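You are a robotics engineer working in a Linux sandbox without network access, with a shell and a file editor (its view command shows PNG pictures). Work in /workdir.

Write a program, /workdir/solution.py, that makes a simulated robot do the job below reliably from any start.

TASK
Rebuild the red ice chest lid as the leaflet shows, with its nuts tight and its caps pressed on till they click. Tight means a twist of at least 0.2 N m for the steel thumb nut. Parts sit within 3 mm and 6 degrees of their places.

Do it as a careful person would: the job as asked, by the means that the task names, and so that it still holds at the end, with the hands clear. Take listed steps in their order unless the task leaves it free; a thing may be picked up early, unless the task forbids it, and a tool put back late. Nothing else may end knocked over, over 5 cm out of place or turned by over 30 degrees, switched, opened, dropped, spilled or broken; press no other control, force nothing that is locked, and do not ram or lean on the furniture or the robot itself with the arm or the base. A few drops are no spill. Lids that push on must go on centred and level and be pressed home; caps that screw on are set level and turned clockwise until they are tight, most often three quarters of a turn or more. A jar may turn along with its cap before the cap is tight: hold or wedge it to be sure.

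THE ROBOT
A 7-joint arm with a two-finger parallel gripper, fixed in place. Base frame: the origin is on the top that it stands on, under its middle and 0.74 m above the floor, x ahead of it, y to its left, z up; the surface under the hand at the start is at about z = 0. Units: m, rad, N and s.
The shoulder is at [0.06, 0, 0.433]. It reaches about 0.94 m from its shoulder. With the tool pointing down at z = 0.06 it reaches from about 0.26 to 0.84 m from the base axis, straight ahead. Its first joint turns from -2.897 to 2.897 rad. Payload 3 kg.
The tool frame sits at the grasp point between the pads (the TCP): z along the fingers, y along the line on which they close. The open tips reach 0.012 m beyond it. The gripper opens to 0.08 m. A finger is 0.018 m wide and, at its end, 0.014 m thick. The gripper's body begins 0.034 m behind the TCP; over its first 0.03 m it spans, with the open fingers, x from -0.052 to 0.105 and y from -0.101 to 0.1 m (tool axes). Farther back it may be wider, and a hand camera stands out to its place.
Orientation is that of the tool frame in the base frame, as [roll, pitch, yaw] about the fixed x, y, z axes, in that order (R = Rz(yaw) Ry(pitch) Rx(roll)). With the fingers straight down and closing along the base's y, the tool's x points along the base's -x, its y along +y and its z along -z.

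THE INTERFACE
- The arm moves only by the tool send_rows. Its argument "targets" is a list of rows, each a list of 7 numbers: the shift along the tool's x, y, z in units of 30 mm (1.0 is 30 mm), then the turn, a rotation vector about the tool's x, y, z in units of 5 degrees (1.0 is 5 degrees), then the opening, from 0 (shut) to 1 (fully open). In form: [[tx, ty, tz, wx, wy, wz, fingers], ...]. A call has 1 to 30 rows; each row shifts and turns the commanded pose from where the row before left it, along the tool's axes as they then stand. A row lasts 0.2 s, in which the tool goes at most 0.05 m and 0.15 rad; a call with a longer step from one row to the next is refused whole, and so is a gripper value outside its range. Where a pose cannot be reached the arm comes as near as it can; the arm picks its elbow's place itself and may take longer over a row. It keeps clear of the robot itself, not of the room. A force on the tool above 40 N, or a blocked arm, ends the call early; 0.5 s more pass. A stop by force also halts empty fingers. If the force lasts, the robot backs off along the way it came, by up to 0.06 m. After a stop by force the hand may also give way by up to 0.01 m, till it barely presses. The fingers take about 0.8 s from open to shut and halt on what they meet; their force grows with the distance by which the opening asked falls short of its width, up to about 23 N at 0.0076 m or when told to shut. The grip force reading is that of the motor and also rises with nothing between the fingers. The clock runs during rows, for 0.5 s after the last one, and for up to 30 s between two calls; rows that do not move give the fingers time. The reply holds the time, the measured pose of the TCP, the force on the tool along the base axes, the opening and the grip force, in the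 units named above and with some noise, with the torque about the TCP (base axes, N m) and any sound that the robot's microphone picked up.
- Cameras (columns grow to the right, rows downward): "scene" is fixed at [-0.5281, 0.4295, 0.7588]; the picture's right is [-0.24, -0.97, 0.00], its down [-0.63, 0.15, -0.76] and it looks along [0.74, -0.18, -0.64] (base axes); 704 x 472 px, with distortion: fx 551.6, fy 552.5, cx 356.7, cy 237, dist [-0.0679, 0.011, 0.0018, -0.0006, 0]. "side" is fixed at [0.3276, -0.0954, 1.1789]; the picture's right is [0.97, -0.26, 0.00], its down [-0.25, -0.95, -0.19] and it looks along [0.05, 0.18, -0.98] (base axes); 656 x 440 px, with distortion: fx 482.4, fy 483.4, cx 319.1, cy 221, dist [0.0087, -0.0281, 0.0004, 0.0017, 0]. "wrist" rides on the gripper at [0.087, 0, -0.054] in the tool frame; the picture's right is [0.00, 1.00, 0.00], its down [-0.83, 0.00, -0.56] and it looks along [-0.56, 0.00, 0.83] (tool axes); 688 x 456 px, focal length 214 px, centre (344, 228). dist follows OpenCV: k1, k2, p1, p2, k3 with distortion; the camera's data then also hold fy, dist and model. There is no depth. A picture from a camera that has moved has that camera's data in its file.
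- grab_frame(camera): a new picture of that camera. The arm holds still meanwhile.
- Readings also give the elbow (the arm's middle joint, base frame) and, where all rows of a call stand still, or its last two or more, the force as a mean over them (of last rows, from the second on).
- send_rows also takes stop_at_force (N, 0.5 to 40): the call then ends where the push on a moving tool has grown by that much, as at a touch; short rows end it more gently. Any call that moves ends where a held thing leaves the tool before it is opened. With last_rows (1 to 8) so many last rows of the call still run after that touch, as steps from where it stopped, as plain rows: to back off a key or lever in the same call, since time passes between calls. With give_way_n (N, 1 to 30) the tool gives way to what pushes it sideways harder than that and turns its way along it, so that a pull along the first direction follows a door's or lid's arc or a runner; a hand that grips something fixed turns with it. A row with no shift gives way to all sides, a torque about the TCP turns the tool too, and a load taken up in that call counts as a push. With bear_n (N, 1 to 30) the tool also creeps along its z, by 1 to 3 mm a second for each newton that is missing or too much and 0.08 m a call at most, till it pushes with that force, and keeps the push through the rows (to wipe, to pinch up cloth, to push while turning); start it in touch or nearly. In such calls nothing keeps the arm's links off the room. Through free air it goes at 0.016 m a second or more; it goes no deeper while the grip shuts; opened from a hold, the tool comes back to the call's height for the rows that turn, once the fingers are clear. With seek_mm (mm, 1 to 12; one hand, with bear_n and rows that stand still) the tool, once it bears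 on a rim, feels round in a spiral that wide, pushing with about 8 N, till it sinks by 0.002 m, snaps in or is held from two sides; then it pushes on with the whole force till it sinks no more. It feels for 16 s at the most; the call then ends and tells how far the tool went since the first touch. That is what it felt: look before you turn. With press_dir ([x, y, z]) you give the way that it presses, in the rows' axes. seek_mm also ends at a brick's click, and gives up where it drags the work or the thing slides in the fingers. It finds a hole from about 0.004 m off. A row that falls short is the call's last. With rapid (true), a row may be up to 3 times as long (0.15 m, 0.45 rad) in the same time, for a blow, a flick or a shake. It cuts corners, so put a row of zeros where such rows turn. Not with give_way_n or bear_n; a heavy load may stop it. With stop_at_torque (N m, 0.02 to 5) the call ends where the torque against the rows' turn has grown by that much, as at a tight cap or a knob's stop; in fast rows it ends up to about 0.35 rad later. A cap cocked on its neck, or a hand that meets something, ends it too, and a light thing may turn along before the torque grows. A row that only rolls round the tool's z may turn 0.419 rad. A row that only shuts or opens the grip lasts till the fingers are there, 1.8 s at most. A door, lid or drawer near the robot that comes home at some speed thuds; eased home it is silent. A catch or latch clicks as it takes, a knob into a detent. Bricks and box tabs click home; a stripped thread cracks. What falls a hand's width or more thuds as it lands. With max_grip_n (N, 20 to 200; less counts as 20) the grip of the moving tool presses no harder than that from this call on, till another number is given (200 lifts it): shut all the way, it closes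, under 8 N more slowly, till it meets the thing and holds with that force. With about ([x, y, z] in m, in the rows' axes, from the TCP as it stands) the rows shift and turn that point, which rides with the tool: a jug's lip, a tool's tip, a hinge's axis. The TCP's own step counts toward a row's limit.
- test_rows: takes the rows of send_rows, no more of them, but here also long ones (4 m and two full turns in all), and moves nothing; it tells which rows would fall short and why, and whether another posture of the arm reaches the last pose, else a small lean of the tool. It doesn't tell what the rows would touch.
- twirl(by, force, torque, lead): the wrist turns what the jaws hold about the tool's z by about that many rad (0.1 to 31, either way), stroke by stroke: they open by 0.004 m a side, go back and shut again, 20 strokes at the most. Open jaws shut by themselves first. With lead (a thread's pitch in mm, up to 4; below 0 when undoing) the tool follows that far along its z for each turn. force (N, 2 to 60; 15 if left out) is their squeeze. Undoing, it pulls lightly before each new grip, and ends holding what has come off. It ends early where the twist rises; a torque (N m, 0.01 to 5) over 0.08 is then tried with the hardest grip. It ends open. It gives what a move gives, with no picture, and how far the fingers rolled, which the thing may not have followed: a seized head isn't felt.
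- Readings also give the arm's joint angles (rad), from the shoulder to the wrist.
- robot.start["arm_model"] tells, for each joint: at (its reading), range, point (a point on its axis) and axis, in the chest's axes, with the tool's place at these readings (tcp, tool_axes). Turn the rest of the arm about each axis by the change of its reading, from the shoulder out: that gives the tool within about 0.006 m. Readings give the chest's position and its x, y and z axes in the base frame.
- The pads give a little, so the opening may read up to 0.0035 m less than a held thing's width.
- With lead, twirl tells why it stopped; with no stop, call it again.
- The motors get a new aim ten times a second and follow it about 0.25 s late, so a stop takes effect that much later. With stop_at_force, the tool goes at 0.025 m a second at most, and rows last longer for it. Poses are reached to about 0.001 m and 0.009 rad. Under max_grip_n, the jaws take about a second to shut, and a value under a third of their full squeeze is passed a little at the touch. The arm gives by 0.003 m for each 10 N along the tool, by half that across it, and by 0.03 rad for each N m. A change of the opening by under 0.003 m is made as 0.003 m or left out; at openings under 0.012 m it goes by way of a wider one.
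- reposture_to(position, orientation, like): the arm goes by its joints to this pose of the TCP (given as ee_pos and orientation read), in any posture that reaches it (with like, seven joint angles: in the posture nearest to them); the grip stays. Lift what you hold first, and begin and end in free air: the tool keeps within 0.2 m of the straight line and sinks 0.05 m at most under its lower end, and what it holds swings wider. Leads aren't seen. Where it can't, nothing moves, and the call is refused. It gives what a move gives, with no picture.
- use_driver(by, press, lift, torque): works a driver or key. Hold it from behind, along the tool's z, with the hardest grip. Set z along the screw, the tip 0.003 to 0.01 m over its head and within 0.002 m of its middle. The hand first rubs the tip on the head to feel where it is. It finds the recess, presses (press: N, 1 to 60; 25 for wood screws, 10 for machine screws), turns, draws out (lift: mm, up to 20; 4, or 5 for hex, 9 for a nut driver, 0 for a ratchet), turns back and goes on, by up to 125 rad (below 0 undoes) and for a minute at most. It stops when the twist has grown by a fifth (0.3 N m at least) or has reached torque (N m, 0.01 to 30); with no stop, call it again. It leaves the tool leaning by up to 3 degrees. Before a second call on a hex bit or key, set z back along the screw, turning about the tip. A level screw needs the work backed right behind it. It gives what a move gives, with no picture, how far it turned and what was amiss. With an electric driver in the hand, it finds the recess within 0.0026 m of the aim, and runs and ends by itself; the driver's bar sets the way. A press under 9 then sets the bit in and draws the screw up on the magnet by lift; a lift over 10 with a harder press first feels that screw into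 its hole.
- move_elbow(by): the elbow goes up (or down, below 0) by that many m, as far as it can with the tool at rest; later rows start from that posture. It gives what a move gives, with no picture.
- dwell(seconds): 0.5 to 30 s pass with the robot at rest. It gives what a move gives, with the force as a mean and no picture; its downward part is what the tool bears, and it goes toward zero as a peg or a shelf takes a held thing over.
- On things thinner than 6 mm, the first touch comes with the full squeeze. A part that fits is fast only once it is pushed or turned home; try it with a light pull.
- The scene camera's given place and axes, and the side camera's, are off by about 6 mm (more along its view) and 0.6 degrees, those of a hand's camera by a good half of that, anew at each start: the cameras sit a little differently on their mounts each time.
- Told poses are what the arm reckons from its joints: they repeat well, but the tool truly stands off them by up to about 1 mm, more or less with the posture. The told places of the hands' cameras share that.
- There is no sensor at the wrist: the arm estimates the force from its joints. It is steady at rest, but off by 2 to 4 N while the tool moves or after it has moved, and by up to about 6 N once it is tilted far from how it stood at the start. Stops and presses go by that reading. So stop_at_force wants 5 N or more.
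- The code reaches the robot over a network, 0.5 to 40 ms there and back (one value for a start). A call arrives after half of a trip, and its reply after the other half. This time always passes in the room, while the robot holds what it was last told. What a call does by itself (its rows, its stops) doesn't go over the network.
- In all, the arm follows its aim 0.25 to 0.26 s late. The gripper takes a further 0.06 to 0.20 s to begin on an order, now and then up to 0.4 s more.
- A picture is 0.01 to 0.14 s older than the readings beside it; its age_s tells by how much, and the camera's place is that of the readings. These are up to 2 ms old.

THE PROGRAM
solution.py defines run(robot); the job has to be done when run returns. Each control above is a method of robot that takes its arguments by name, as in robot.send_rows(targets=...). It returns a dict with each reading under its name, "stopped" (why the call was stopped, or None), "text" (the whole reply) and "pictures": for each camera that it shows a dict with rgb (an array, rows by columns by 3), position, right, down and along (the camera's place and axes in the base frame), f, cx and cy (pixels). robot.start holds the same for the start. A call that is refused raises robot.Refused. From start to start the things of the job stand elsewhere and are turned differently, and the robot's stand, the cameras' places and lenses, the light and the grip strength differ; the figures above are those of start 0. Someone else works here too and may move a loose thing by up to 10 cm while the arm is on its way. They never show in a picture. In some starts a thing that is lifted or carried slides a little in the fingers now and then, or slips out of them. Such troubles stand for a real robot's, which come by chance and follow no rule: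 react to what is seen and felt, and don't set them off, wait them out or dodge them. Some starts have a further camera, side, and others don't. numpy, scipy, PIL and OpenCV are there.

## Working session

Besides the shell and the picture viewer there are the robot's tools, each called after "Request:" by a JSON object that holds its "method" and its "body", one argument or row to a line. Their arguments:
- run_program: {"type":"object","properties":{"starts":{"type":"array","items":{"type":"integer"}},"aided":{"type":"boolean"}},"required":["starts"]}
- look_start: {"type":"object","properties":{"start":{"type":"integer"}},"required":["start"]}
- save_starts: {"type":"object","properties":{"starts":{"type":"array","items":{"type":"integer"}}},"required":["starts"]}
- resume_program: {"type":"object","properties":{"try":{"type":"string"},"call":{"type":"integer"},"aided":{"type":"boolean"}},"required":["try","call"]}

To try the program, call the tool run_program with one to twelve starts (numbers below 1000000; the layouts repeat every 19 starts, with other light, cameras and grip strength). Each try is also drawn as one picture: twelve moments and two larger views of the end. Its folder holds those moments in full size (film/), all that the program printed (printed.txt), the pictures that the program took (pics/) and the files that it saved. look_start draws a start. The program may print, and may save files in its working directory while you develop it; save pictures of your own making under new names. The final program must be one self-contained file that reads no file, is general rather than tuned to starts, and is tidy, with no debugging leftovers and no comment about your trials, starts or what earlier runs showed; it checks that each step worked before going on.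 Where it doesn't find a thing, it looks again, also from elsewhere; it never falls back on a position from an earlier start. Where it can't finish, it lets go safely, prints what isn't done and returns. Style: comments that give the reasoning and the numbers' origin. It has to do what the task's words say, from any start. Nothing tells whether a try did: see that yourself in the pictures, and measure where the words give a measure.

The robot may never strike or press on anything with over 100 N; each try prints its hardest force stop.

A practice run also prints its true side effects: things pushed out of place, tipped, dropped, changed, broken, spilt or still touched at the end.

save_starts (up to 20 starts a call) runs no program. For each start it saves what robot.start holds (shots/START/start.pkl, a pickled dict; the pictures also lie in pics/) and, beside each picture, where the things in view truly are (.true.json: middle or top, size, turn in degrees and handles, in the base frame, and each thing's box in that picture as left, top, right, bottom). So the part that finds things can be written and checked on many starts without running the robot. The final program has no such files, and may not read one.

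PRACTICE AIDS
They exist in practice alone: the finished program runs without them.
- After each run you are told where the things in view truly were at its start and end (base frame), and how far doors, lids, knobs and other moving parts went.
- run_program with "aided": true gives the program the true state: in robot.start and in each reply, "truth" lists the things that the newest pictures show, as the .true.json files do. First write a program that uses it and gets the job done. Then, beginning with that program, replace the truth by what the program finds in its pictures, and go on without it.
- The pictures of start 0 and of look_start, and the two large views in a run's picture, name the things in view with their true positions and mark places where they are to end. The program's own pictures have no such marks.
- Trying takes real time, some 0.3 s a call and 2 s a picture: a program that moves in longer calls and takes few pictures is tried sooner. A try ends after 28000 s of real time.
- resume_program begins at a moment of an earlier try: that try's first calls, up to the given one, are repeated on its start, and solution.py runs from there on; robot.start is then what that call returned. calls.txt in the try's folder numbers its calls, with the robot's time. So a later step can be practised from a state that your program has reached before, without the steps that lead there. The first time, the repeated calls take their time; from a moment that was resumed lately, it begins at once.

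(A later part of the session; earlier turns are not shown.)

```bash
cd /workdir; ls; wc -l dev/src/*.py; cat dev/build.sh; cat dev/src/00_head.py dev/src/10_geometry.py dev/src/20_robot.py
```

```text
dev
pics
runs
shots
solution.py
start0
starts.txt
   35 dev/src/00_head.py
  103 dev/src/10_geometry.py
  304 dev/src/20_robot.py
  164 dev/src/30_shapes.py
  262 dev/src/40_vision.py
   90 dev/src/45_finding.py
  320 dev/src/50_bench.py
  204 dev/src/60_hands.py
  250 dev/src/70_job.py
 1732 total
#!/bin/bash
# build.sh [tail.py ...] : concatenates the sources (and optional development tails) into solution.py
cd /workdir; cat dev/src/*.py > dev/sol.py; cat dev/sol.py "$@" > solution.py; python3 -c "import ast;ast.parse(open('solution.py').read())"
"""Rebuild the ice chest lid in the order of its leaflet."""
from dataclasses import dataclass, field
from functools import cached_property
from itertools import product

import cv2
import numpy as np
from scipy.ndimage import binary_erosion, binary_fill_holes, gaussian_filter1d
from scipy.optimize import least_squares
from scipy.spatial.transform import Rotation

MM = 0.001
DEG = np.pi / 180


class Trouble(Exception):
    """A step did not work; whoever asked for it may try in another way."""


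class Missing(Trouble):
    """A part is not at the place (a pose) where it was thought to be, or its place is not known."""

    def __init__(self, message, place=None):
        super().__init__(message)
        self.place = place


def note(*words):  #DEV
    pass  #DEV


def say(*words):
    print(*words)


# ---------------------------------------------------------------------------
# Geometry. Poses are 4 x 4 matrices, in the base frame unless named otherwise.
# ---------------------------------------------------------------------------

def shift(x=0.0, y=0.0, z=0.0):
    pose = np.eye(4)
    pose[:3, 3] = x, y, z
    return pose


def turn(x=0.0, y=0.0, z=0.0):
    """The turn with this rotation vector."""
    pose = np.eye(4)
    pose[:3, :3] = cv2.Rodrigues(np.array([x, y, z], float))[0]
    return pose


def level(x, y, yaw, z=0.0):
    return shift(x, y, z) @ turn(z=yaw)


def nudge(six):
    """A small change of pose from three shifts and a rotation vector."""
    return shift(*six[:3]) @ turn(*six[3:6])


def inverse(pose):
    return np.linalg.inv(pose)


def carry(pose, points):
    """Points (n x 3) as one pose or a stack of poses places them."""
    return np.asarray(points, float) @ np.swapaxes(pose[..., :3, :3], -1, -2) + pose[..., None, :3, 3]


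def heading(pose):
    return np.arctan2(pose[1, 0], pose[0, 0])


def wrap(angle, period=2 * np.pi):
    return (angle + period / 2) % period - period / 2


def apart(a, b):
    """Distance between two poses as seen from above."""
    return np.linalg.norm(a[:2, 3] - b[:2, 3])


def differ(a, b):
    """How far two poses differ; a turn counts by the way that it makes 0.1 m from its axis."""
    change = inverse(a) @ b
    return np.linalg.norm(change[:3, 3]) + 0.1 * Rotation.from_matrix(change[:3, :3]).magnitude()


def unit(vectors):
    return vectors / (np.linalg.norm(vectors, axis=-1, keepdims=True) + 1e-12)


def lattice(*axes):
    return np.array(list(product(*axes)), float)


class Box:
    """A block from corner `low` to corner `high` in a frame, grown on all sides by `pad`."""

    def __init__(self, low, high, frame=np.eye(4), pad=0.0):
        low, high = np.array(low, float), np.array(high, float)
        self.frame = frame @ shift(*(low + high) / 2)
        self.half, self.pad = (high - low) / 2, pad

    def local(self, points):
        return (points - self.frame[:3, 3]) @ self.frame[:3, :3]

    def corners(self):
        return carry(self.frame, lattice((-1, 1), (-1, 1), (-1, 1)) * (self.half + self.pad))

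    def distance(self, points):
        out = np.abs(self.local(points)) - self.half
        return np.linalg.norm(np.maximum(out, 0), axis=-1) + np.minimum(out.max(-1), 0) - self.pad

    def hides(self, eye, points):
        """Whether the block lies between the eye and each point."""
        start = self.local(eye)
        way = self.local(points) - start
        way = np.where(np.abs(way) < 1e-9, 1e-9, way)
        half = self.half + self.pad
        a, b = (-half - start) / way, (half - start) / way
        enter, leave = np.minimum(a, b).max(-1), np.maximum(a, b).min(-1)
        return (enter < leave) & (leave > 0) & (enter < 1)


def clearance(boxes, centres, radii):
    """The least gap between the boxes and each set of spheres (centres: sets x spheres x 3)."""
    gap = np.full(centres.shape[:-2], 0.1)
    middle = centres.mean(-2)
    span = (np.linalg.norm(centres - middle[..., None, :], axis=-1) + radii).max(-1)
    for box in boxes:
        near = box.distance(middle) - span < gap
        if near.any():
            gap[near] = np.minimum(gap[near], (box.distance(centres[near]) - radii).min(-1))
    return gap


# ---------------------------------------------------------------------------
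# The robot: its shape, its kinematics and its moves.
# ---------------------------------------------------------------------------

DOWN = turn(x=np.pi)   # fingers straight down, the hand camera on the frame's +x side
TIP = 12 * MM          # the fingertips reach this far beyond the TCP
FINGER = 9 * MM        # half a finger's width
WIDE = 80 * MM         # the full opening
AXIS = np.array([0.06, 0.0])  # where the first joint's axis stands

# The robot's own stand, measured in the fixed cameras' pictures: the plate that overhangs the
# table, the foot under it, the arm's base with its column, and the pole on the plate's corner.
PLATE = Box((-0.2, -0.13, 0.07), (0.15, 0.21, 0.1), pad=3 * MM)
STAND = [PLATE,
         Box((0, 0, -0.1), (0, 0, -0.03), pad=0.115),
         Box((-0.04, -0.02, 0.14), (0.05, 0.02, 0.17), pad=0.07),
         Box((0.06, 0, 0.17), (0.06, 0, 0.44), pad=0.075),
         Box((-0.17, 0.165, 0.1), (-0.17, 0.165, 1.5), pad=0.04)]
TABLE = Box((-2, -2, -1), (2, 2, 0))


def spheres(xs, ys, zs, radius):
    return np.array([(*centre, radius) for centre in product(xs, ys, zs)])


# The hand without its fingers as spheres (x, y, z, radius) in the tool frame: the task's figures,
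# refined from side views of the hand, with 2 to 3 mm to spare.
HAND = np.vstack([
    spheres((-0.013, 0.013), np.linspace(-0.094, 0.094, 13), (-0.042,), 0.011),
    spheres((0,), np.linspace(-0.082, 0.082, 9), (-0.06, -0.088), 0.028),
    spheres((-0.044,), (-0.009, 0.009), (-0.048, -0.068), 0.012),     # box on the hand's back
    spheres((0.092,), (0,), (-0.061,), 0.021),                        # camera
    spheres((0.04, 0.06), (0,), (-0.08,), 0.016),                     # its bracket
    spheres((-0.015, 0.015), (-0.068,), (-0.127,), 0.026),            # guiding grip
    spheres((0,), (0,), (-0.13, -0.17, -0.21, -0.25), 0.049)])        # wrist
NOTHING = np.empty((0, 4))


def hand_spheres(opening):
    """The hand with its fingers, which step 13 mm outward between pad and root."""
    y = opening / 2 + np.array([3, 11]) * MM
    sides = np.r_[y, -y]
    return np.vstack([HAND,
                      spheres((-6 * MM, 6 * MM), sides, (9 * MM, 2 * MM, -5 * MM), 3 * MM),
                      spheres((0,), np.array([-1, 1]) * (opening / 2 + 0.014), (-0.014,), 0.009),
                      spheres((0,), np.array([-1, 1]) * (opening / 2 + 0.019), (-0.027,), 0.011)])


class Kinematics:
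    """The arm as robot.start["arm_model"] gives it. All methods take stacks of postures."""

    def __init__(self, start):
        model, chest = start["arm_model"], np.array(start["chest position"])
        self.home = np.array(model["at"])
        self.low, self.high = np.array(model["range"]).T
        self.points = np.array(model["point"]) + chest
        self.axes = unit(np.array(model["axis"]))
        self.tool = shift(*(np.array(model["tcp"]) + chest))
        self.tool[:3, :3] = Rotation.from_matrix(np.array(model["tool_axes"]).T).as_matrix()
        self.cross = [np.cross(np.eye(3), axis) for axis in self.axes]

    def forward(self, q):
        """Tool poses, and a point on each joint's axis with that axis."""
        pose = np.tile(np.eye(4), (len(q), 1, 1))
        points, axes = np.empty((2, len(q), 7, 3))
        for j, k in enumerate(self.cross):
            axes[:, j] = pose[:, :3, :3] @ self.axes[j]
            points[:, j] = pose[:, :3, :3] @ self.points[j] + pose[:, :3, 3]
            angle = (q[:, j] - self.home[j])[:, None, None]
            pose[:, :3, :3] = pose[:, :3, :3] @ (np.eye(3) + np.sin(angle) * k + (1 - np.cos(angle)) * (k @ k))
            pose[:, :3, 3] = points[:, j] - pose[:, :3, :3] @ self.points[j]
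        return pose @ self.tool, points, axes

    def solve(self, goals, q, rounds=40, margin=0.04):
        """Damped least squares from postures q, kept `margin` rad off the joints' ends."""
        low, high = self.low + margin, self.high - margin
        q = np.clip(q, low, high)
        for _ in range(rounds):
            pose, points, axes = self.forward(q)
            twist = Rotation.from_matrix(goals[:, :3, :3] @ pose[:, :3, :3].swapaxes(1, 2)).as_rotvec()
            error = np.hstack([goals[:, :3, 3] - pose[:, :3, 3], 0.3 * twist])
            jacobian = np.concatenate([np.cross(axes, pose[:, None, :3, 3] - points), 0.3 * axes], -1)
            if np.abs(error).max() < 0.05 * MM:
                break
            for _ in range(2):  # the second pass leaves out the joints that push against their ends
                square = jacobian.swapaxes(1, 2) @ jacobian + 2e-4 * np.eye(6)
                step = (jacobian @ np.linalg.solve(square, error[..., None]))[..., 0]
                stuck = ((q <= low) & (step < 0)) | ((q >= high) & (step > 0))
                jacobian = jacobian * ~stuck[..., None]
            step /= np.maximum(1, np.abs(step).max(1, keepdims=True) / 0.4)
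            q = np.clip(q + step, low, high)
        return q, np.abs(error).max(1) < 0.5 * MM

    def seeds(self, goal):
        """Starting postures for a pose: the elbow up, then swung to either side."""
        azimuth = np.arctan2(goal[1, 3] - AXIS[1], goal[0, 3] - AXIS[0])
        roll = wrap(azimuth - np.arctan2(goal[1, 1], goal[0, 1]) + np.pi / 2 + 0.8) - 0.8
        rows = []
        for swing, wrist in ((0, 0), (0.5, -0.9), (-0.5, 0.9), (0.9, -1.6), (-0.9, 1.6), (0, 1.4), (0, -1.4)):
            rows.append([azimuth - swing, 0.6, swing, 2.4, wrist, 0.5, wrap(roll - 0.7 * wrist + 0.8) - 0.8])
        return np.array(rows)

    def links(self, q):
        """Tool poses, and the arm from elbow to wrist as spheres (centres, radii)."""
        pose, points, axes = self.forward(q)
        elbow, wrist, flange = points[:, 3], points[:, 5], points[:, 6]
        along, bulge = axes[:, 4], axes[:, 5]
        centres = [wrist, (wrist + flange) / 2, wrist + 0.075 * bulge, wrist + 0.07 * bulge - 0.09 * along,
                   wrist + 0.035 * bulge - 0.18 * along, wrist - 0.27 * along, elbow]
        return pose, np.stack(centres, 1), np.array([0.06, 0.05, 0.058, 0.05, 0.055, 0.065, 0.1])


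class Arm:
    """Plans and makes moves. `obstacles()` gives the boxes that the arm is to keep off."""

    def __init__(self, robot, obstacles):
        self.robot, self.obstacles = robot, obstacles
        self.kinematics = Kinematics(robot.start)
        self.reading = robot.start
        self.aim = self.pose           # the commanded pose, from which the next row starts
        self.fingers = WIDE            # the commanded opening
        self.load = NOTHING            # spheres round what is held, in the tool frame
        self.refused = np.empty((0, 7))   # postures that the robot would not go to

    @property
    def pose(self):
        pose = shift(*self.reading["ee_pos"])
        pose[:3, :3] = Rotation.from_euler("xyz", self.reading["orientation"]).as_matrix()
        return pose

    @property
    def joints(self):
        return np.array(self.reading["joint angles"])

    @property
    def opening(self):
        return self.reading["opening"]

    @property
    def force(self):
        return np.array(self.reading.get("mean force", self.reading["force"]))

    def heard(self, sound):
        return sound in self.reading["text"]

    def call(self, control, **arguments):
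        try:
            self.reading = getattr(self.robot, control)(**arguments)
        except self.robot.Refused as refusal:
            raise Trouble(f"{control} was refused: {refusal}") from None
        return self.reading["stopped"]

    # -- planning --

    def hand_gap(self, poses, opening, boxes, load=NOTHING, table=True):
        shape = np.vstack([hand_spheres(opening), load])
        return clearance(boxes + STAND + [TABLE] * table, carry(poses, shape[:, :3]), shape[:, 3])

    def gap(self, q, opening, boxes, load=NOTHING):
        """The least gap between the whole arm, in each posture, and everything else."""
        poses, centres, radii = self.kinematics.links(q)
        gap = np.minimum(self.hand_gap(poses, opening, boxes, load), clearance(boxes + STAND + [TABLE], centres, radii))
        return np.where((np.abs(q[:, None] - self.refused).max(-1) < 0.15).any(1), -1, gap)

    def postures(self, ways, opening, boxes, load=NOTHING):
        """For each way (poses that rows will join), the best posture at its first pose and its cost.

        The cost is infinite where the arm cannot follow the way clear of the boxes.
        """
        ways = np.array(ways)
        best, cost = np.zeros((len(ways), 7)), np.full(len(ways), np.inf)
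        free = np.flatnonzero((self.hand_gap(ways, opening, boxes, load) > 0).all(1))
        if len(free):
            seeds = np.array([self.kinematics.seeds(ways[i, -1]) for i in free])
            owner, q = np.repeat(free, seeds.shape[1]), seeds.reshape(-1, 7)
            # Solve the last pose first, as it is the tightest, and walk back from there.
            room = np.full(len(q), np.inf)
            for k in reversed(range(ways.shape[1])):
                if len(q):
                    last = k == ways.shape[1] - 1
                    new, good = self.kinematics.solve(ways[owner, k], q, 40 if last else 12)
                    good &= last | (np.abs(new - q).max(1) < 1.2)
                    good[good] = self.gap(new[good], opening, boxes, load) > 0
                    room = np.minimum(room, np.minimum(new - self.kinematics.low, self.kinematics.high - new).min(1))
                    owner, q, room = owner[good], new[good], room[good]
            # An upright elbow and a straight wrist, well off the joints' ends, track rows best.
            price = (0.3 * np.abs(q[:, 2]) + 0.3 * np.abs(q[:, 4]) + 4 * np.maximum(0, 0.2 - room)
                     + 0.05 * np.abs(q - self.joints).sum(1))
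            for i, posture, amount in zip(owner, q, price):
                if amount < cost[i]:
                    best[i], cost[i] = posture, amount
        return best, cost

    def route(self, goal):
        """Postures that lead to the goal posture by straight joint moves in free air."""
        boxes, start = self.obstacles(), self.joints
        ends = np.array([start, goal])
        slack = self.gap(ends, self.opening, boxes, self.load) - 2 * MM

        def free(a, b):
            """Keep 15 mm off, except near an end that is itself closer to something."""
            q = np.linspace(a, b, 3 + int(np.abs(b - a).max() / 0.03))
            poses = self.kinematics.forward(q)[0]
            away = np.abs(q[:, None] - ends).max(-1)
            needed = np.minimum(0.015, (slack + 0.02 * away).min(1))
            sinks = min(poses[0, 2, 3], poses[-1, 2, 3]) - poses[:, 2, 3].min()
            return sinks < 0.04 and (self.gap(q, self.opening, boxes, self.load) >= needed).all()

        if free(start, goal):
            return [goal]
        # Otherwise go by postures above the two ends, the lowest and nearest that will do.
        stops = []
        for q, pose in zip(ends, self.kinematics.forward(ends)[0]):
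            out = np.append(unit(pose[:2, 3] - AXIS), 0)
            moves = sorted(product((0.05, 0.12, 0.2, 0.3), (0, 0.08, -0.08, 0.18, -0.18)),
                           key=lambda move: move[0] + 1.5 * abs(move[1]))
            raised = np.array([shift(*(out * far)) @ shift(z=up) @ pose for up, far in moves])
            found, good = self.kinematics.solve(raised, np.tile(q, (len(moves), 1)), 20)
            good &= self.gap(found, self.opening, boxes, self.load) > 0.015
            stops.append([q] + [stop for stop in found[good] if free(q, stop)])
        pairs = sorted(product(range(len(stops[0])), range(len(stops[1]))), key=sum)[1:]
        for i, j in pairs[:80]:
            if free(stops[0][i], stops[1][j]):
                return [stops[0][i]] * (i > 0) + [stops[1][j]] * (j > 0) + [goal]
        # Last, by an upright posture 0.45 m out and 0.4 m up, where the hand can turn freely.
        for share in (0.5, 0.0, 1.0):
            middle = start + (goal - start) * share
            middle = np.array([middle[0] + middle[2], -0.25, 0, 2.4, 0, 1.0, middle[6] + 0.7 * middle[4]])
            middle = np.clip(middle, self.kinematics.low + 0.1, self.kinematics.high - 0.1)
            ways = [next((k for k, stop in enumerate(side) if free(stop, middle)), None) for side in stops]
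            if None not in ways:
                i, j = ways
                return [stops[0][i]] * (i > 0) + [middle] + [stops[1][j]] * (j > 0) + [goal]
        raise Trouble("no free way for the arm")

    # -- moving --

    def travel(self, pose, posture):
        """Go by the joints to a pose in free air."""
        steps, last = [], self.joints
        for stop in self.route(posture):
            # Short legs keep the tool near the straight line, as reposture_to demands.
            legs = 1 + int(np.abs(stop - last)[:4].max() / 1.1)
            steps += list(np.linspace(last, stop, legs + 1)[1:])
            last = stop
        poses = list(self.kinematics.forward(np.array(steps))[0][:-1]) + [pose]
        for q, goal in zip(steps, poses):
            try:
                stopped = self.call("reposture_to", position=goal[:3, 3].tolist(), like=q.tolist(),
                                    orientation=Rotation.from_matrix(goal[:3, :3]).as_euler("xyz").tolist())
            except Trouble:
                if np.abs(q - self.joints).max() > 0.2:
                    self.refused = np.vstack([self.refused, q])
                raise
            self.aim = self.pose if stopped else goal
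            if stopped:
                raise Trouble(f"the arm was stopped on its way: {stopped}")

    def rows(self, start, goal, step):
        """Rows for the straight way between two poses, `step` m and 0.12 rad a row at most."""
        way = goal[:3, 3] - start[:3, 3]
        twist = Rotation.from_matrix(start[:3, :3].T @ goal[:3, :3]).as_rotvec()
        count = 1 + int(max(np.linalg.norm(way) / step, np.linalg.norm(twist) / 0.12))
        return [[*((start @ turn(*twist * i / count))[:3, :3].T @ way / count / 0.03).tolist(),
                 *(twist / count / (5 * DEG)).tolist(), float(self.fingers / WIDE)] for i in range(count)]

    def send(self, rows, goal, **options):
        """Send rows that lead to `goal`; gives the reason if they did not get there."""
        stopped = self.call("send_rows", targets=rows, **options)
        if self.heard("row's line"):   # after a touch, the commanded pose is as far along as the tool got
            way = unit(goal[:3, 3] - self.aim[:3, 3])
            self.aim = shift(*way * (way @ (self.pose[:3, 3] - self.aim[:3, 3]))) @ self.aim
        elif stopped or self.heard("out of reach"):
            self.aim = self.pose
            return stopped or ("out of reach" if differ(self.pose, goal) > 2 * MM else None)
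        else:
            self.aim = goal
        return stopped

    def move(self, *goals, step=0.025, **options):
        """Go straight through the poses; gives the reason if the move was stopped."""
        rows = sum((self.rows(a, b, step) for a, b in zip((self.aim,) + goals, goals)), [])
        if len(rows) > 30:
            return self.move(*goals, step=1.5 * step, **options)
        return self.send(rows, goals[-1], **options)

    def rolling(self, angle):
        """Rows that roll the tool about its z; those that do nothing else may turn 0.419 rad each."""
        count = 1 + int(abs(angle) / 0.4)
        return [[0, 0, 0, 0, 0, float(angle / count / (5 * DEG)), self.fingers / WIDE]] * count

    def roll(self, angle, sink=0.0, **options):
        """Go `sink` along the fingers, then roll."""
        down = self.rows(self.aim, self.aim @ shift(z=sink), 0.01) if sink else []
        return self.send(down + self.rolling(angle), self.aim @ level(0, 0, angle, sink), **options)

    def can_roll(self, angle):
        return "every row is in reach" in self.robot.test_rows(targets=self.rolling(angle))["text"]

    def set_fingers(self, opening):
        self.fingers = float(np.clip(opening, 0, WIDE))
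        self.send([[0, 0, 0, 0, 0, 0, self.fingers / WIDE]], self.aim)
```

```bash
cd /workdir; cat dev/src/30_shapes.py dev/src/40_vision.py
```

```text
# ---------------------------------------------------------------------------
# The things of the job. Sizes are measured in the hand camera's pictures.
# ---------------------------------------------------------------------------

def oblong(left, right, near, far):
    return np.array([(left, near), (right, near), (right, far), (left, far)], float)


def centred(width, length, x=0.0):
    return oblong(x - width / 2, x + width / 2, -length / 2, length / 2)


def circle(radius, x=0.0, y=0.0, sides=24):
    """A polygon whose sides touch the circle."""
    angles = np.arange(sides) * 2 * np.pi / sides
    return np.c_[np.cos(angles), np.sin(angles)] * radius / np.cos(np.pi / sides) + (x, y)


def along_outline(outline, z, spacing, corner=0.0):
    """Rows of (point, tangent, outward normal) along a counter-clockwise outline, and their sides."""
    rows, sides = [], []
    for side, (a, b) in enumerate(zip(outline, np.roll(outline, -1, 0))):
        length, (tx, ty) = np.linalg.norm(b - a) - 2 * corner, unit(b - a)
        count = max(1, round(length / spacing))
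        for place in corner + (np.arange(count) + 0.5) / count * length:
            rows.append([(a[0] + tx * place, a[1] + ty * place, z), (tx, ty, 0), (ty, -tx, 0)])
            sides.append(side)
    return np.array(rows), np.array(sides)


class Solid:
    """A convex outline drawn out from z = low to z = high in a frame."""

    def __init__(self, outline, low, high, frame=np.eye(4), spacing=2 * MM):
        count, up = len(outline), np.array([0, 0, 1.0])
        way = unit(np.roll(outline, -1, 0) - outline)
        normals = np.vstack([np.c_[way[:, 1], -way[:, 0], np.zeros(count)], -up, up])
        offsets = np.r_[(normals[:count, :2] * outline).sum(1), -low, high]
        rows, faces, creases = [], [], []
        for z, lid in ((low, count), (high, count + 1)):
            rim, sides = along_outline(outline, z, spacing)
            rows += list(rim)
            faces += [(side, lid) for side in sides]
            creases += [True] * len(rim)
        # Upright edges count only where they bound the picture: a drum has no others.
        steps = max(1, round((high - low) / spacing))
        for side, z in product(range(count), low + (np.arange(steps) + 0.5) / steps * (high - low)):
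            before = (side - 1) % count
            rows.append([(*outline[side], z), up, unit(normals[side] + normals[before])])
            faces.append((before, side))
            creases.append(False)
        self.rows, self.faces, self.creases = np.array(rows) @ frame[:3, :3].T, np.array(faces), np.array(creases)
        self.rows[:, 0] += frame[:3, 3]
        self.normals = normals @ frame[:3, :3].T
        self.offsets = offsets + self.normals @ frame[:3, 3]
        self.corners = carry(frame, [(*corner, z) for corner in outline for z in (low, high)])

    def edges(self, eye):
        facing = (self.normals @ eye > self.offsets)[self.faces].sum(1)
        return self.rows[(facing == 1) | ((facing == 2) & self.creases)]

    def covers(self, eye, points):
        """Whether each point lies in this solid, or behind it as seen from the eye."""
        inside = self.offsets + 0.1 * MM - points @ self.normals.T
        rate = (eye - points) @ self.normals.T
        reach = inside / np.where(np.abs(rate) < 1e-12, 1e-12, rate)
        return np.where(rate < 0, reach, 0).max(1).clip(0) < np.where(rate >= 0, reach, 1).min(1)


class Cushion(Solid):
    """A block whose edges are rounded off. Only its outline in a picture is sharp."""

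    def __init__(self, width, length, height, rounding=3.6 * MM):
        super().__init__(centred(width, length), 0, height, spacing=3 * MM)
        self.rounding = rounding
        inner = np.array([width, length, height]) / 2 - rounding
        off_corners = (np.abs((self.rows[:, 0] - (0, 0, height / 2)) * self.rows[:, 1]) < inner).all(1)
        self.rows, self.faces = self.rows[off_corners], self.faces[off_corners]
        self.rows[:, 2] = self.normals[self.faces].sum(1)
        self.rows[:, 0] -= rounding * self.rows[:, 2]

    def edges(self, eye):
        inner_faces = self.normals @ eye > self.offsets - self.rounding
        rows = self.rows[inner_faces[self.faces].sum(1) == 1]
        outward = unit(np.cross(rows[:, 1], rows[:, 0] - eye))
        rows[:, 2] = outward * np.sign((outward * rows[:, 2]).sum(1, keepdims=True))
        rows[:, 0] += self.rounding * rows[:, 2]
        return rows


class Shape:
    """Solids, and marks such as holes on their upper faces. The origin is on the underside."""

    def __init__(self, solids, marks=()):
        self.solids = solids
        self.marks = np.concatenate([np.empty((0, 3, 3)), *marks])
        self.corners = np.vstack([np.empty((0, 3))] + [solid.corners for solid in solids])
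        self.radius, self.height = np.linalg.norm(self.corners[:, :2], axis=1).max(), self.corners[:, 2].max()

    def edges(self, eye):
        """Rows of (point, tangent, outward normal) for all that shows from the eye."""
        rows = [self.marks]
        for solid in self.solids:
            shown = solid.edges(eye)
            for other in self.solids:
                if other is not solid:
                    shown = shown[~other.covers(eye, shown[:, 0])]
            rows.append(shown)
        return np.concatenate(rows)

    def box(self, pose, pad=0.0):
        return Box(self.corners.min(0), self.corners.max(0), pose, pad)


def holes(z, *circles):
    return [along_outline(circle(*(np.array(hole) * MM), sides=12), z * MM, 1)[0] for hole in circles]


def block(left, right, near, far, low, high, spacing=2):
    return Solid(oblong(left, right, near, far) * MM, low * MM, high * MM, spacing=spacing * MM)


def drum(radius, low, high, frame=np.eye(4)):
    return Solid(circle(radius * MM), low * MM, high * MM, frame)


# The shell's frame: on the table under its middle, x along it and y toward its hinge side.
DECK = 26 * MM
POCKET_FLOOR = 8 * MM
STUD_TOP = 43 * MM
POCKETS = [(-88.5 * MM, 92 * MM), (-29.5 * MM, 66 * MM), (29.5 * MM, 66 * MM), (88.5 * MM, 92 * MM)]  # x, length
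POCKET_WIDTH = 43 * MM
STUDS = np.array([(-85, 77), (85, 77), (0, -77)]) * MM
POSTS = lattice((-129, 129), (-32, 32)) * MM
RIM = along_outline(centred(292 * MM, 192 * MM), DECK, 6 * MM, corner=15 * MM)[0]
POCKET_RIMS = [along_outline(centred(POCKET_WIDTH, length, x), DECK, 6 * MM, corner=4 * MM)[0] * [[1], [1], [-1]]
               for x, length in POCKETS]
SHELL_SIZE = np.array([148 * MM, 98 * MM, DECK])

KNUCKLE = shift(0, 25 * MM, 6 * MM) @ turn(y=np.pi / 2)
MOUNTING_HOLES = holes(8, (3.85, 0, 0), (2.9, -18, 0), (2.9, 18, 0))
SHAPES = {
    "long foam": Shape([Cushion(41.4 * MM, 90.4 * MM, 30.5 * MM)]),
    "short foam": Shape([Cushion(41.4 * MM, 64.4 * MM, 30.5 * MM)]),
    "hinge": Shape([block(-25, 25, -13, 20, 0, 8), drum(6, -25, -11.5, KNUCKLE), drum(6, 11.5, 25, KNUCKLE)],
                   MOUNTING_HOLES),
    "latch": Shape([block(-26, 26, -24, 13, 0, 8), block(-12.5, 12.5, -35, -24, 0, 15)], MOUNTING_HOLES),
    "nut": Shape([drum(12, 7, 18), drum(8, 0, 7)], holes(18, (3.5, 0, 0))),
    "liner": Shape([block(-141, 141, -47, 47, 0, 4, 6), block(-115.5, 115.5, -52.7, 52.7, 0, 14.6, 6),
                    block(-35, 35, -8.7, 8.7, 14.6, 31, 4)], holes(4, *[(3.8, *post / MM) for post in POSTS])),
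    "leaflet": Shape([block(-210, 210, 0, 193, 0, 2, 50)]),   # its foot
    "cap": Shape([drum(8.75, 0, 17)]),
}
NEEDED = {"long foam": 2, "short foam": 2, "hinge": 2, "latch": 1, "nut": 3, "liner": 1, "cap": 4}
# Kinds that may be taken for each other from afar, the large ones first.
RIVALS = (("liner",), ("long foam", "short foam"), ("hinge", "latch"), ("nut", "cap"))
# The turn after which a part looks the same.
PERIOD = {"long foam": np.pi, "short foam": np.pi, "hinge": 2 * np.pi, "latch": 2 * np.pi, "liner": np.pi,
          "nut": 0, "cap": 0}
# The heights at which a part shows its footprint. Steel sides mirror the wood: only tops count.
LEVELS = {"long foam": (0.003, 0.029), "short foam": (0.003, 0.029), "hinge": (0.002, 0.008), "latch": (0.008,),
          "liner": (0.001, 0.014), "leaflet": (0.002,), "nut": (0.018,), "cap": (0.004, 0.017)}


# ---------------------------------------------------------------------------
# Seeing: pictures, and the fit of a shape's edges to them.
# ---------------------------------------------------------------------------

class Camera:
    """A lens at a pose whose axes are the picture's right, its down and the line of sight."""

    def __init__(self, picture):
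        self.pose = shift(*picture["position"])
        axes = np.stack([picture["right"], picture["down"], picture["along"]], 1)
        self.pose[:3, :3] = Rotation.from_matrix(axes).as_matrix()
        self.focal = np.array([picture["f"], picture.get("fy", picture["f"])], float)
        self.centre = np.array([picture["cx"], picture["cy"]], float)
        self.dist = np.array(picture.get("dist", np.zeros(5)), float)
        self.size = np.array(picture["rgb"].shape[1::-1])

    @property
    def eye(self):
        return self.pose[:3, 3]

    def project(self, points, pose=None):
        """Pixels of points; those behind the lens or far off its axis land outside the picture."""
        pose = self.pose if pose is None else pose
        local = (points - pose[:3, 3]) @ pose[:3, :3]
        flat = local[..., :2] / np.maximum(local[..., 2:], 1e-4)
        if self.dist.any():
            (k1, k2, p1, p2, k3), x, y = self.dist, flat[..., 0], flat[..., 1]
            r2 = np.minimum(x * x + y * y, 4.0)
            radial = 1 + r2 * (k1 + r2 * (k2 + r2 * k3))
            flat = np.stack([x * radial + 2 * p1 * x * y + p2 * (r2 + 2 * x * x),
                             y * radial + 2 * p2 * x * y + p1 * (r2 + 2 * y * y)], -1)
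        return np.clip(flat * self.focal + self.centre, -3000, 3000)

    def meets(self, pixels, z):
        """Where the pixels' rays meet the level z; far away if they point upward."""
        flat = cv2.undistortPoints(((pixels - self.centre) / self.focal).reshape(-1, 1, 2), np.eye(3), self.dist)
        rays = np.c_[flat[:, 0], np.ones(len(flat))].reshape(*pixels.shape[:-1], 3) @ self.pose[:3, :3].T
        return self.eye + rays * (z - self.eye[2]) / np.minimum(rays[..., 2:], -1e-3)


def sample(image, pixels, outside=0):
    """An image's values at pixels given as rows x columns x 2."""
    return cv2.remap(image, pixels.astype(np.float32), None, cv2.INTER_LINEAR, borderValue=[outside] * 3)


def paint(mask, pixels, value):
    """Fill the convex hull of the pixels, to a sixteenth of a pixel."""
    cv2.fillConvexPoly(mask, cv2.convexHull(np.rint(pixels * 16).astype(np.int32)), value, shift=4)


def past_hand(camera, opening, held=()):
    """The mask of pixels that look past the hand; `camera` stands in the tool frame.

    The outlines are those of the fingers and of the body's lower edge, 2 mm larger all round.
    """
    mask = np.ones(camera.size[::-1], np.uint8)
    for side in (-1, 1):
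        pad = lattice((-11, 11), (-2, 16), (14, -8))
        root = np.vstack([pad[pad[:, 2] < 0], lattice((-14, 14), (0, 30), (-36,))])
        for corners in (pad, root):
            paint(mask, camera.project((corners * MM + (0, opening / 2, 0)) * (1, side, 1)), 0)
    for corners in held:
        paint(mask, camera.project(corners), 0)
    mask[int(camera.project(np.array([22 * MM, 0, -32 * MM]))[1]):] = 0
    return mask


class View(Camera):
    """A picture with its camera. `clear` marks the pixels that may be used.

    `doubt` is how far off it may show a place: 6 mm and 0.6 degrees at a metre, if uncalibrated.
    """

    def __init__(self, picture, mount=np.eye(4), clear=None, doubt=0.017):
        super().__init__(picture)
        self.told, self.doubt = self.pose, doubt
        self.pose = self.told @ mount
        self.rgb = picture["rgb"].astype(np.float32)
        self.clear = np.ones(self.rgb.shape[:2], np.uint8) if clear is None else clear

    def shows(self, points, boxes=(), border=3):
        """Whether each point is in the picture, neither behind the hand nor behind a box."""
        clear = cv2.erode(self.clear, np.ones((2 * border + 1,) * 2, np.uint8), borderValue=0)
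        shown = sample(clear, self.project(points)[None])[0] > 0
        for box in boxes:
            shown &= ~box.hides(self.eye, points)
        return shown

    def table_mask(self, screens):
        """The usable pixels whose rays reach the table's level without meeting a box."""
        columns, rows = np.meshgrid(*[np.arange(2, size, 4) for size in self.size])
        ground = self.meets(np.stack([columns, rows], -1), 0)
        hidden = np.any([box.hides(self.eye, ground) for box in screens], 0).astype(np.uint8)
        return self.clear * (cv2.resize(hidden * 255, tuple(self.size.tolist())) < 40)

    @cached_property
    def tones(self):
        return np.log(cv2.GaussianBlur(self.rgb, (0, 0), 0.7) + 3)

    @property
    def redness(self):
        """About 0.7 on the wooden table, lit or shaded, and 0.1 on the parts."""
        return self.tones[..., 0] - self.tones[..., 1]

    @property
    def blueness(self):
        return self.tones[..., 2] - self.tones[..., 0]


class EdgeFit:
    """Moves a pose until the edges of a shape lie on edges in the pictures.

    `edges(view, pose)` gives rows of (point, tangent, outward normal) in the thing's own frame.
    `spread` tells for each of the six ways to move (about `pivot`) how far off the pose may be.
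    With `bright`, the thing is known to be brighter than what lies outward of its edges.
    """

    STEP = 0.25  # pixels between the samples across an edge

    def __init__(self, views, edges, pose, spread, bright=False, pivot=None):
        self.views, self.edges, self.bright = views, edges, bright
        self.free = np.flatnonzero(spread)
        self.spread = np.array(spread, float)[self.free]
        self.pivot = pose if pivot is None else pivot
        self.rest = inverse(self.pivot) @ pose
        self.change = np.zeros(len(self.free))   # in units of the spread
        self.support, self.count, self.matches = 0.0, 0, []
        self.doubt = self.spread.copy()
        self.search()
        for _ in range(3):
            self.refine()
        self.pose = self.moved(self.change)

    def moved(self, change):
        six = np.zeros(6)
        six[self.free] = change * self.spread
        return self.pivot @ nudge(six) @ self.rest

    def linearise(self, view):
        """Edge points, their pixels and normals there, and how the free moves shift them."""
        pose = self.moved(self.change)
        rows = self.edges(view, pose)
        points = rows[:, 0]
        pixels = view.project(carry(pose, points))
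        along, outward = (view.project(carry(pose, points + rows[:, k] * 0.2 * MM)) - pixels for k in (1, 2))
        normals = unit(along[:, ::-1] * (1, -1))
        normals *= np.where((normals * outward).sum(1) < 0, -1, 1)[:, None]
        shifts = [((view.project(carry(self.moved(self.change + 0.01 * way), points)) - pixels) * normals).sum(1)
                  for way in np.eye(len(self.free))]
        return points, pixels, normals, np.stack(shifts, 1) / 0.01

    def strengths(self, view, pixels, normals, reach):
        """How clear an edge is (0 to 1) at each offset, up to `reach` pixels, along each normal."""
        offsets = np.arange(-reach - 2, reach + 2.01, self.STEP)
        line = pixels[:, None] + offsets[:, None] * normals[:, None]
        along = (normals[:, ::-1] * (1, -1))[:, None]
        profile = sum(sample(view.rgb, line + k * along) for k in (-1.5, -0.5, 0.5, 1.5)) / 4
        slope = gaussian_filter1d(profile, 0.6 / self.STEP, axis=1, order=1) / self.STEP
        slope = np.maximum(-slope[..., 1], 0) * 1.7 if self.bright else np.linalg.norm(slope, axis=-1)
        cut = int(2 / self.STEP)
        # Grain and wood texture give 2 to 4 grey levels a pixel, a part's outline 10 and more.
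        return (slope / (slope + 10))[:, cut:-cut]

    def search(self):
        """Try a grid over the three freest moves, so that the fit starts on the right edges."""
        found = [(view, *self.linearise(view)[1:]) for view in self.views]
        found = [item for item in found if len(item[1])]
        if not found:
            return
        effect = np.percentile(np.abs(np.vstack([item[3] for item in found])), 90, axis=0)
        counts = np.where(effect >= np.sort(effect)[-3:][0], np.clip(np.ceil(effect), 1, 10), 0).astype(int)
        grid = lattice(*[np.arange(-count, count + 1) / max(count, 1) for count in counts])
        blur = max(0.5, (effect / np.maximum(counts, 1))[counts > 0].max() / 2)
        score = np.zeros(len(grid))
        for view, pixels, normals, shifts in found:
            reach = int(min(effect.sum() + 3, 60))
            strength = gaussian_filter1d(self.strengths(view, pixels, normals, reach), blur / self.STEP, axis=1)
            index = np.rint((grid @ shifts.T + reach) / self.STEP).astype(int).clip(0, strength.shape[1] - 1)
            score += strength[np.arange(len(pixels)), index].sum(1)
        self.change = grid[np.argmax(score * (1 - 0.02 * (grid ** 2).sum(1)))]

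    def refine(self, reach=2):
        """Match each point with the clearest edge near it and solve for the least robust error."""
        self.matches, parts = [], []
        for view in self.views:
            points, pixels, normals, shifts = self.linearise(view)
            if not len(points):
                continue
            strength = self.strengths(view, pixels, normals, reach)
            peak, rows = strength[:, 1:-1].argmax(1) + 1, np.arange(len(points))
            before, best, after = (strength[rows, peak + k] for k in (-1, 0, 1))
            weight = np.where((best >= before) & (best >= after) & (best > 0.2), best, 0)
            between = np.clip(0.5 * (before - after) / np.minimum(before - 2 * best + after, -1e-9), -1, 1)
            offsets = (peak + between) * self.STEP - reach
            parts.append((shifts, offsets, weight))
            good = weight > 0
            self.matches.append((view, points[good], (pixels + offsets[:, None] * normals)[good], normals[good]))
        if not parts:
            self.support, self.count = 0.0, 0
            return
        shifts, offsets, weight = (np.concatenate(column) for column in zip(*parts))
        step = np.zeros(len(self.free))
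        for _ in range(6):
            trust = weight / (1 + ((offsets - shifts @ step) / 0.6) ** 2)
            normal = shifts.T @ (shifts * trust[:, None]) + np.eye(len(step))
            step = np.linalg.solve(normal, shifts.T @ (trust * offsets) - self.change)
        self.change = self.change + step
        self.doubt = np.sqrt(np.diag(np.linalg.inv(normal))) * self.spread
        self.count = int(((weight > 0) & (np.abs(offsets - shifts @ step) < 0.8)).sum())
        self.support = self.count / len(offsets)


def calibrate(matches, mount, shell):
    """The hand camera's true place on its mount, and the shell's pose, from matched edges.

    Views from several sides part the two; the deck's known height fixes the scale.
    """
    def errors(x):
        moved, pose = nudge(x[:6] * MM), shell @ level(*x[6:] * MM)
        misses = [((view.project(carry(pose, points), view.told @ moved) - pixels) * normals).sum(1)
                  for view, points, pixels, normals in matches]
        return np.concatenate(misses + [x[:3] / 8, x[3:6] / 12])  # twice the mount's stated errors

    first = np.r_[mount[:3, 3], Rotation.from_matrix(mount[:3, :3]).as_rotvec(), 0, 0, 0] / MM
    x = least_squares(errors, first, loss="soft_l1", f_scale=0.3, diff_step=None, max_nfev=25).x
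    return nudge(x[:6] * MM), shell @ level(*x[6:] * MM)


def contrast(image):
    """Local contrast, clipped so that no one bright thing outweighs a pattern."""
    return np.clip(image - cv2.GaussianBlur(image, (0, 0), 5), -0.15, 0.15)


def shell_guesses(views, cell=4 * MM):
    """Likely poses of the shell, the best first: its pale deck and darker pockets seen from above."""
    xs = np.arange(-0.9, 0.9, cell)
    ground = np.stack([*np.meshgrid(xs, xs), np.full((len(xs),) * 2, DECK)], -1)
    maps = []
    for view in views:
        pixels = view.project(ground)
        seen = cv2.erode(sample(view.clear, pixels), np.ones((9, 9), np.uint8))
        maps.append(contrast(np.log(sample(view.rgb, pixels)[..., 1] + 4)) * seen)
    u, v = np.meshgrid(*[np.arange(-0.2, 0.2 + cell / 2, cell)] * 2)
    found = []
    for yaw in np.arange(0, 180, 3) * DEG:
        x, y = np.abs(u * np.cos(yaw) + v * np.sin(yaw)), np.abs(v * np.cos(yaw) - u * np.sin(yaw))
        pattern = ((x < SHELL_SIZE[0]) & (y < SHELL_SIZE[1])).astype(np.float32)
        for middle, length in POCKETS:
            pattern[(np.abs(x - middle) < POCKET_WIDTH / 2) & (y < length / 2)] = 0.6
        pattern = contrast(pattern)
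        score = sum(np.maximum(cv2.filter2D(image, -1, pattern), 0) for image in maps) / (pattern ** 2).sum()
        for _ in range(3):
            _, best, _, (column, row) = cv2.minMaxLoc(score)
            found.append((best, level(xs[column], xs[row], yaw)))
            cv2.circle(score, (column, row), 12, 0, -1)
    guesses = []
    for _, pose in sorted(found, key=lambda item: -item[0]):
        if all(apart(pose, other) > 0.05 for other in guesses):
            guesses.append(pose)
    return guesses
```

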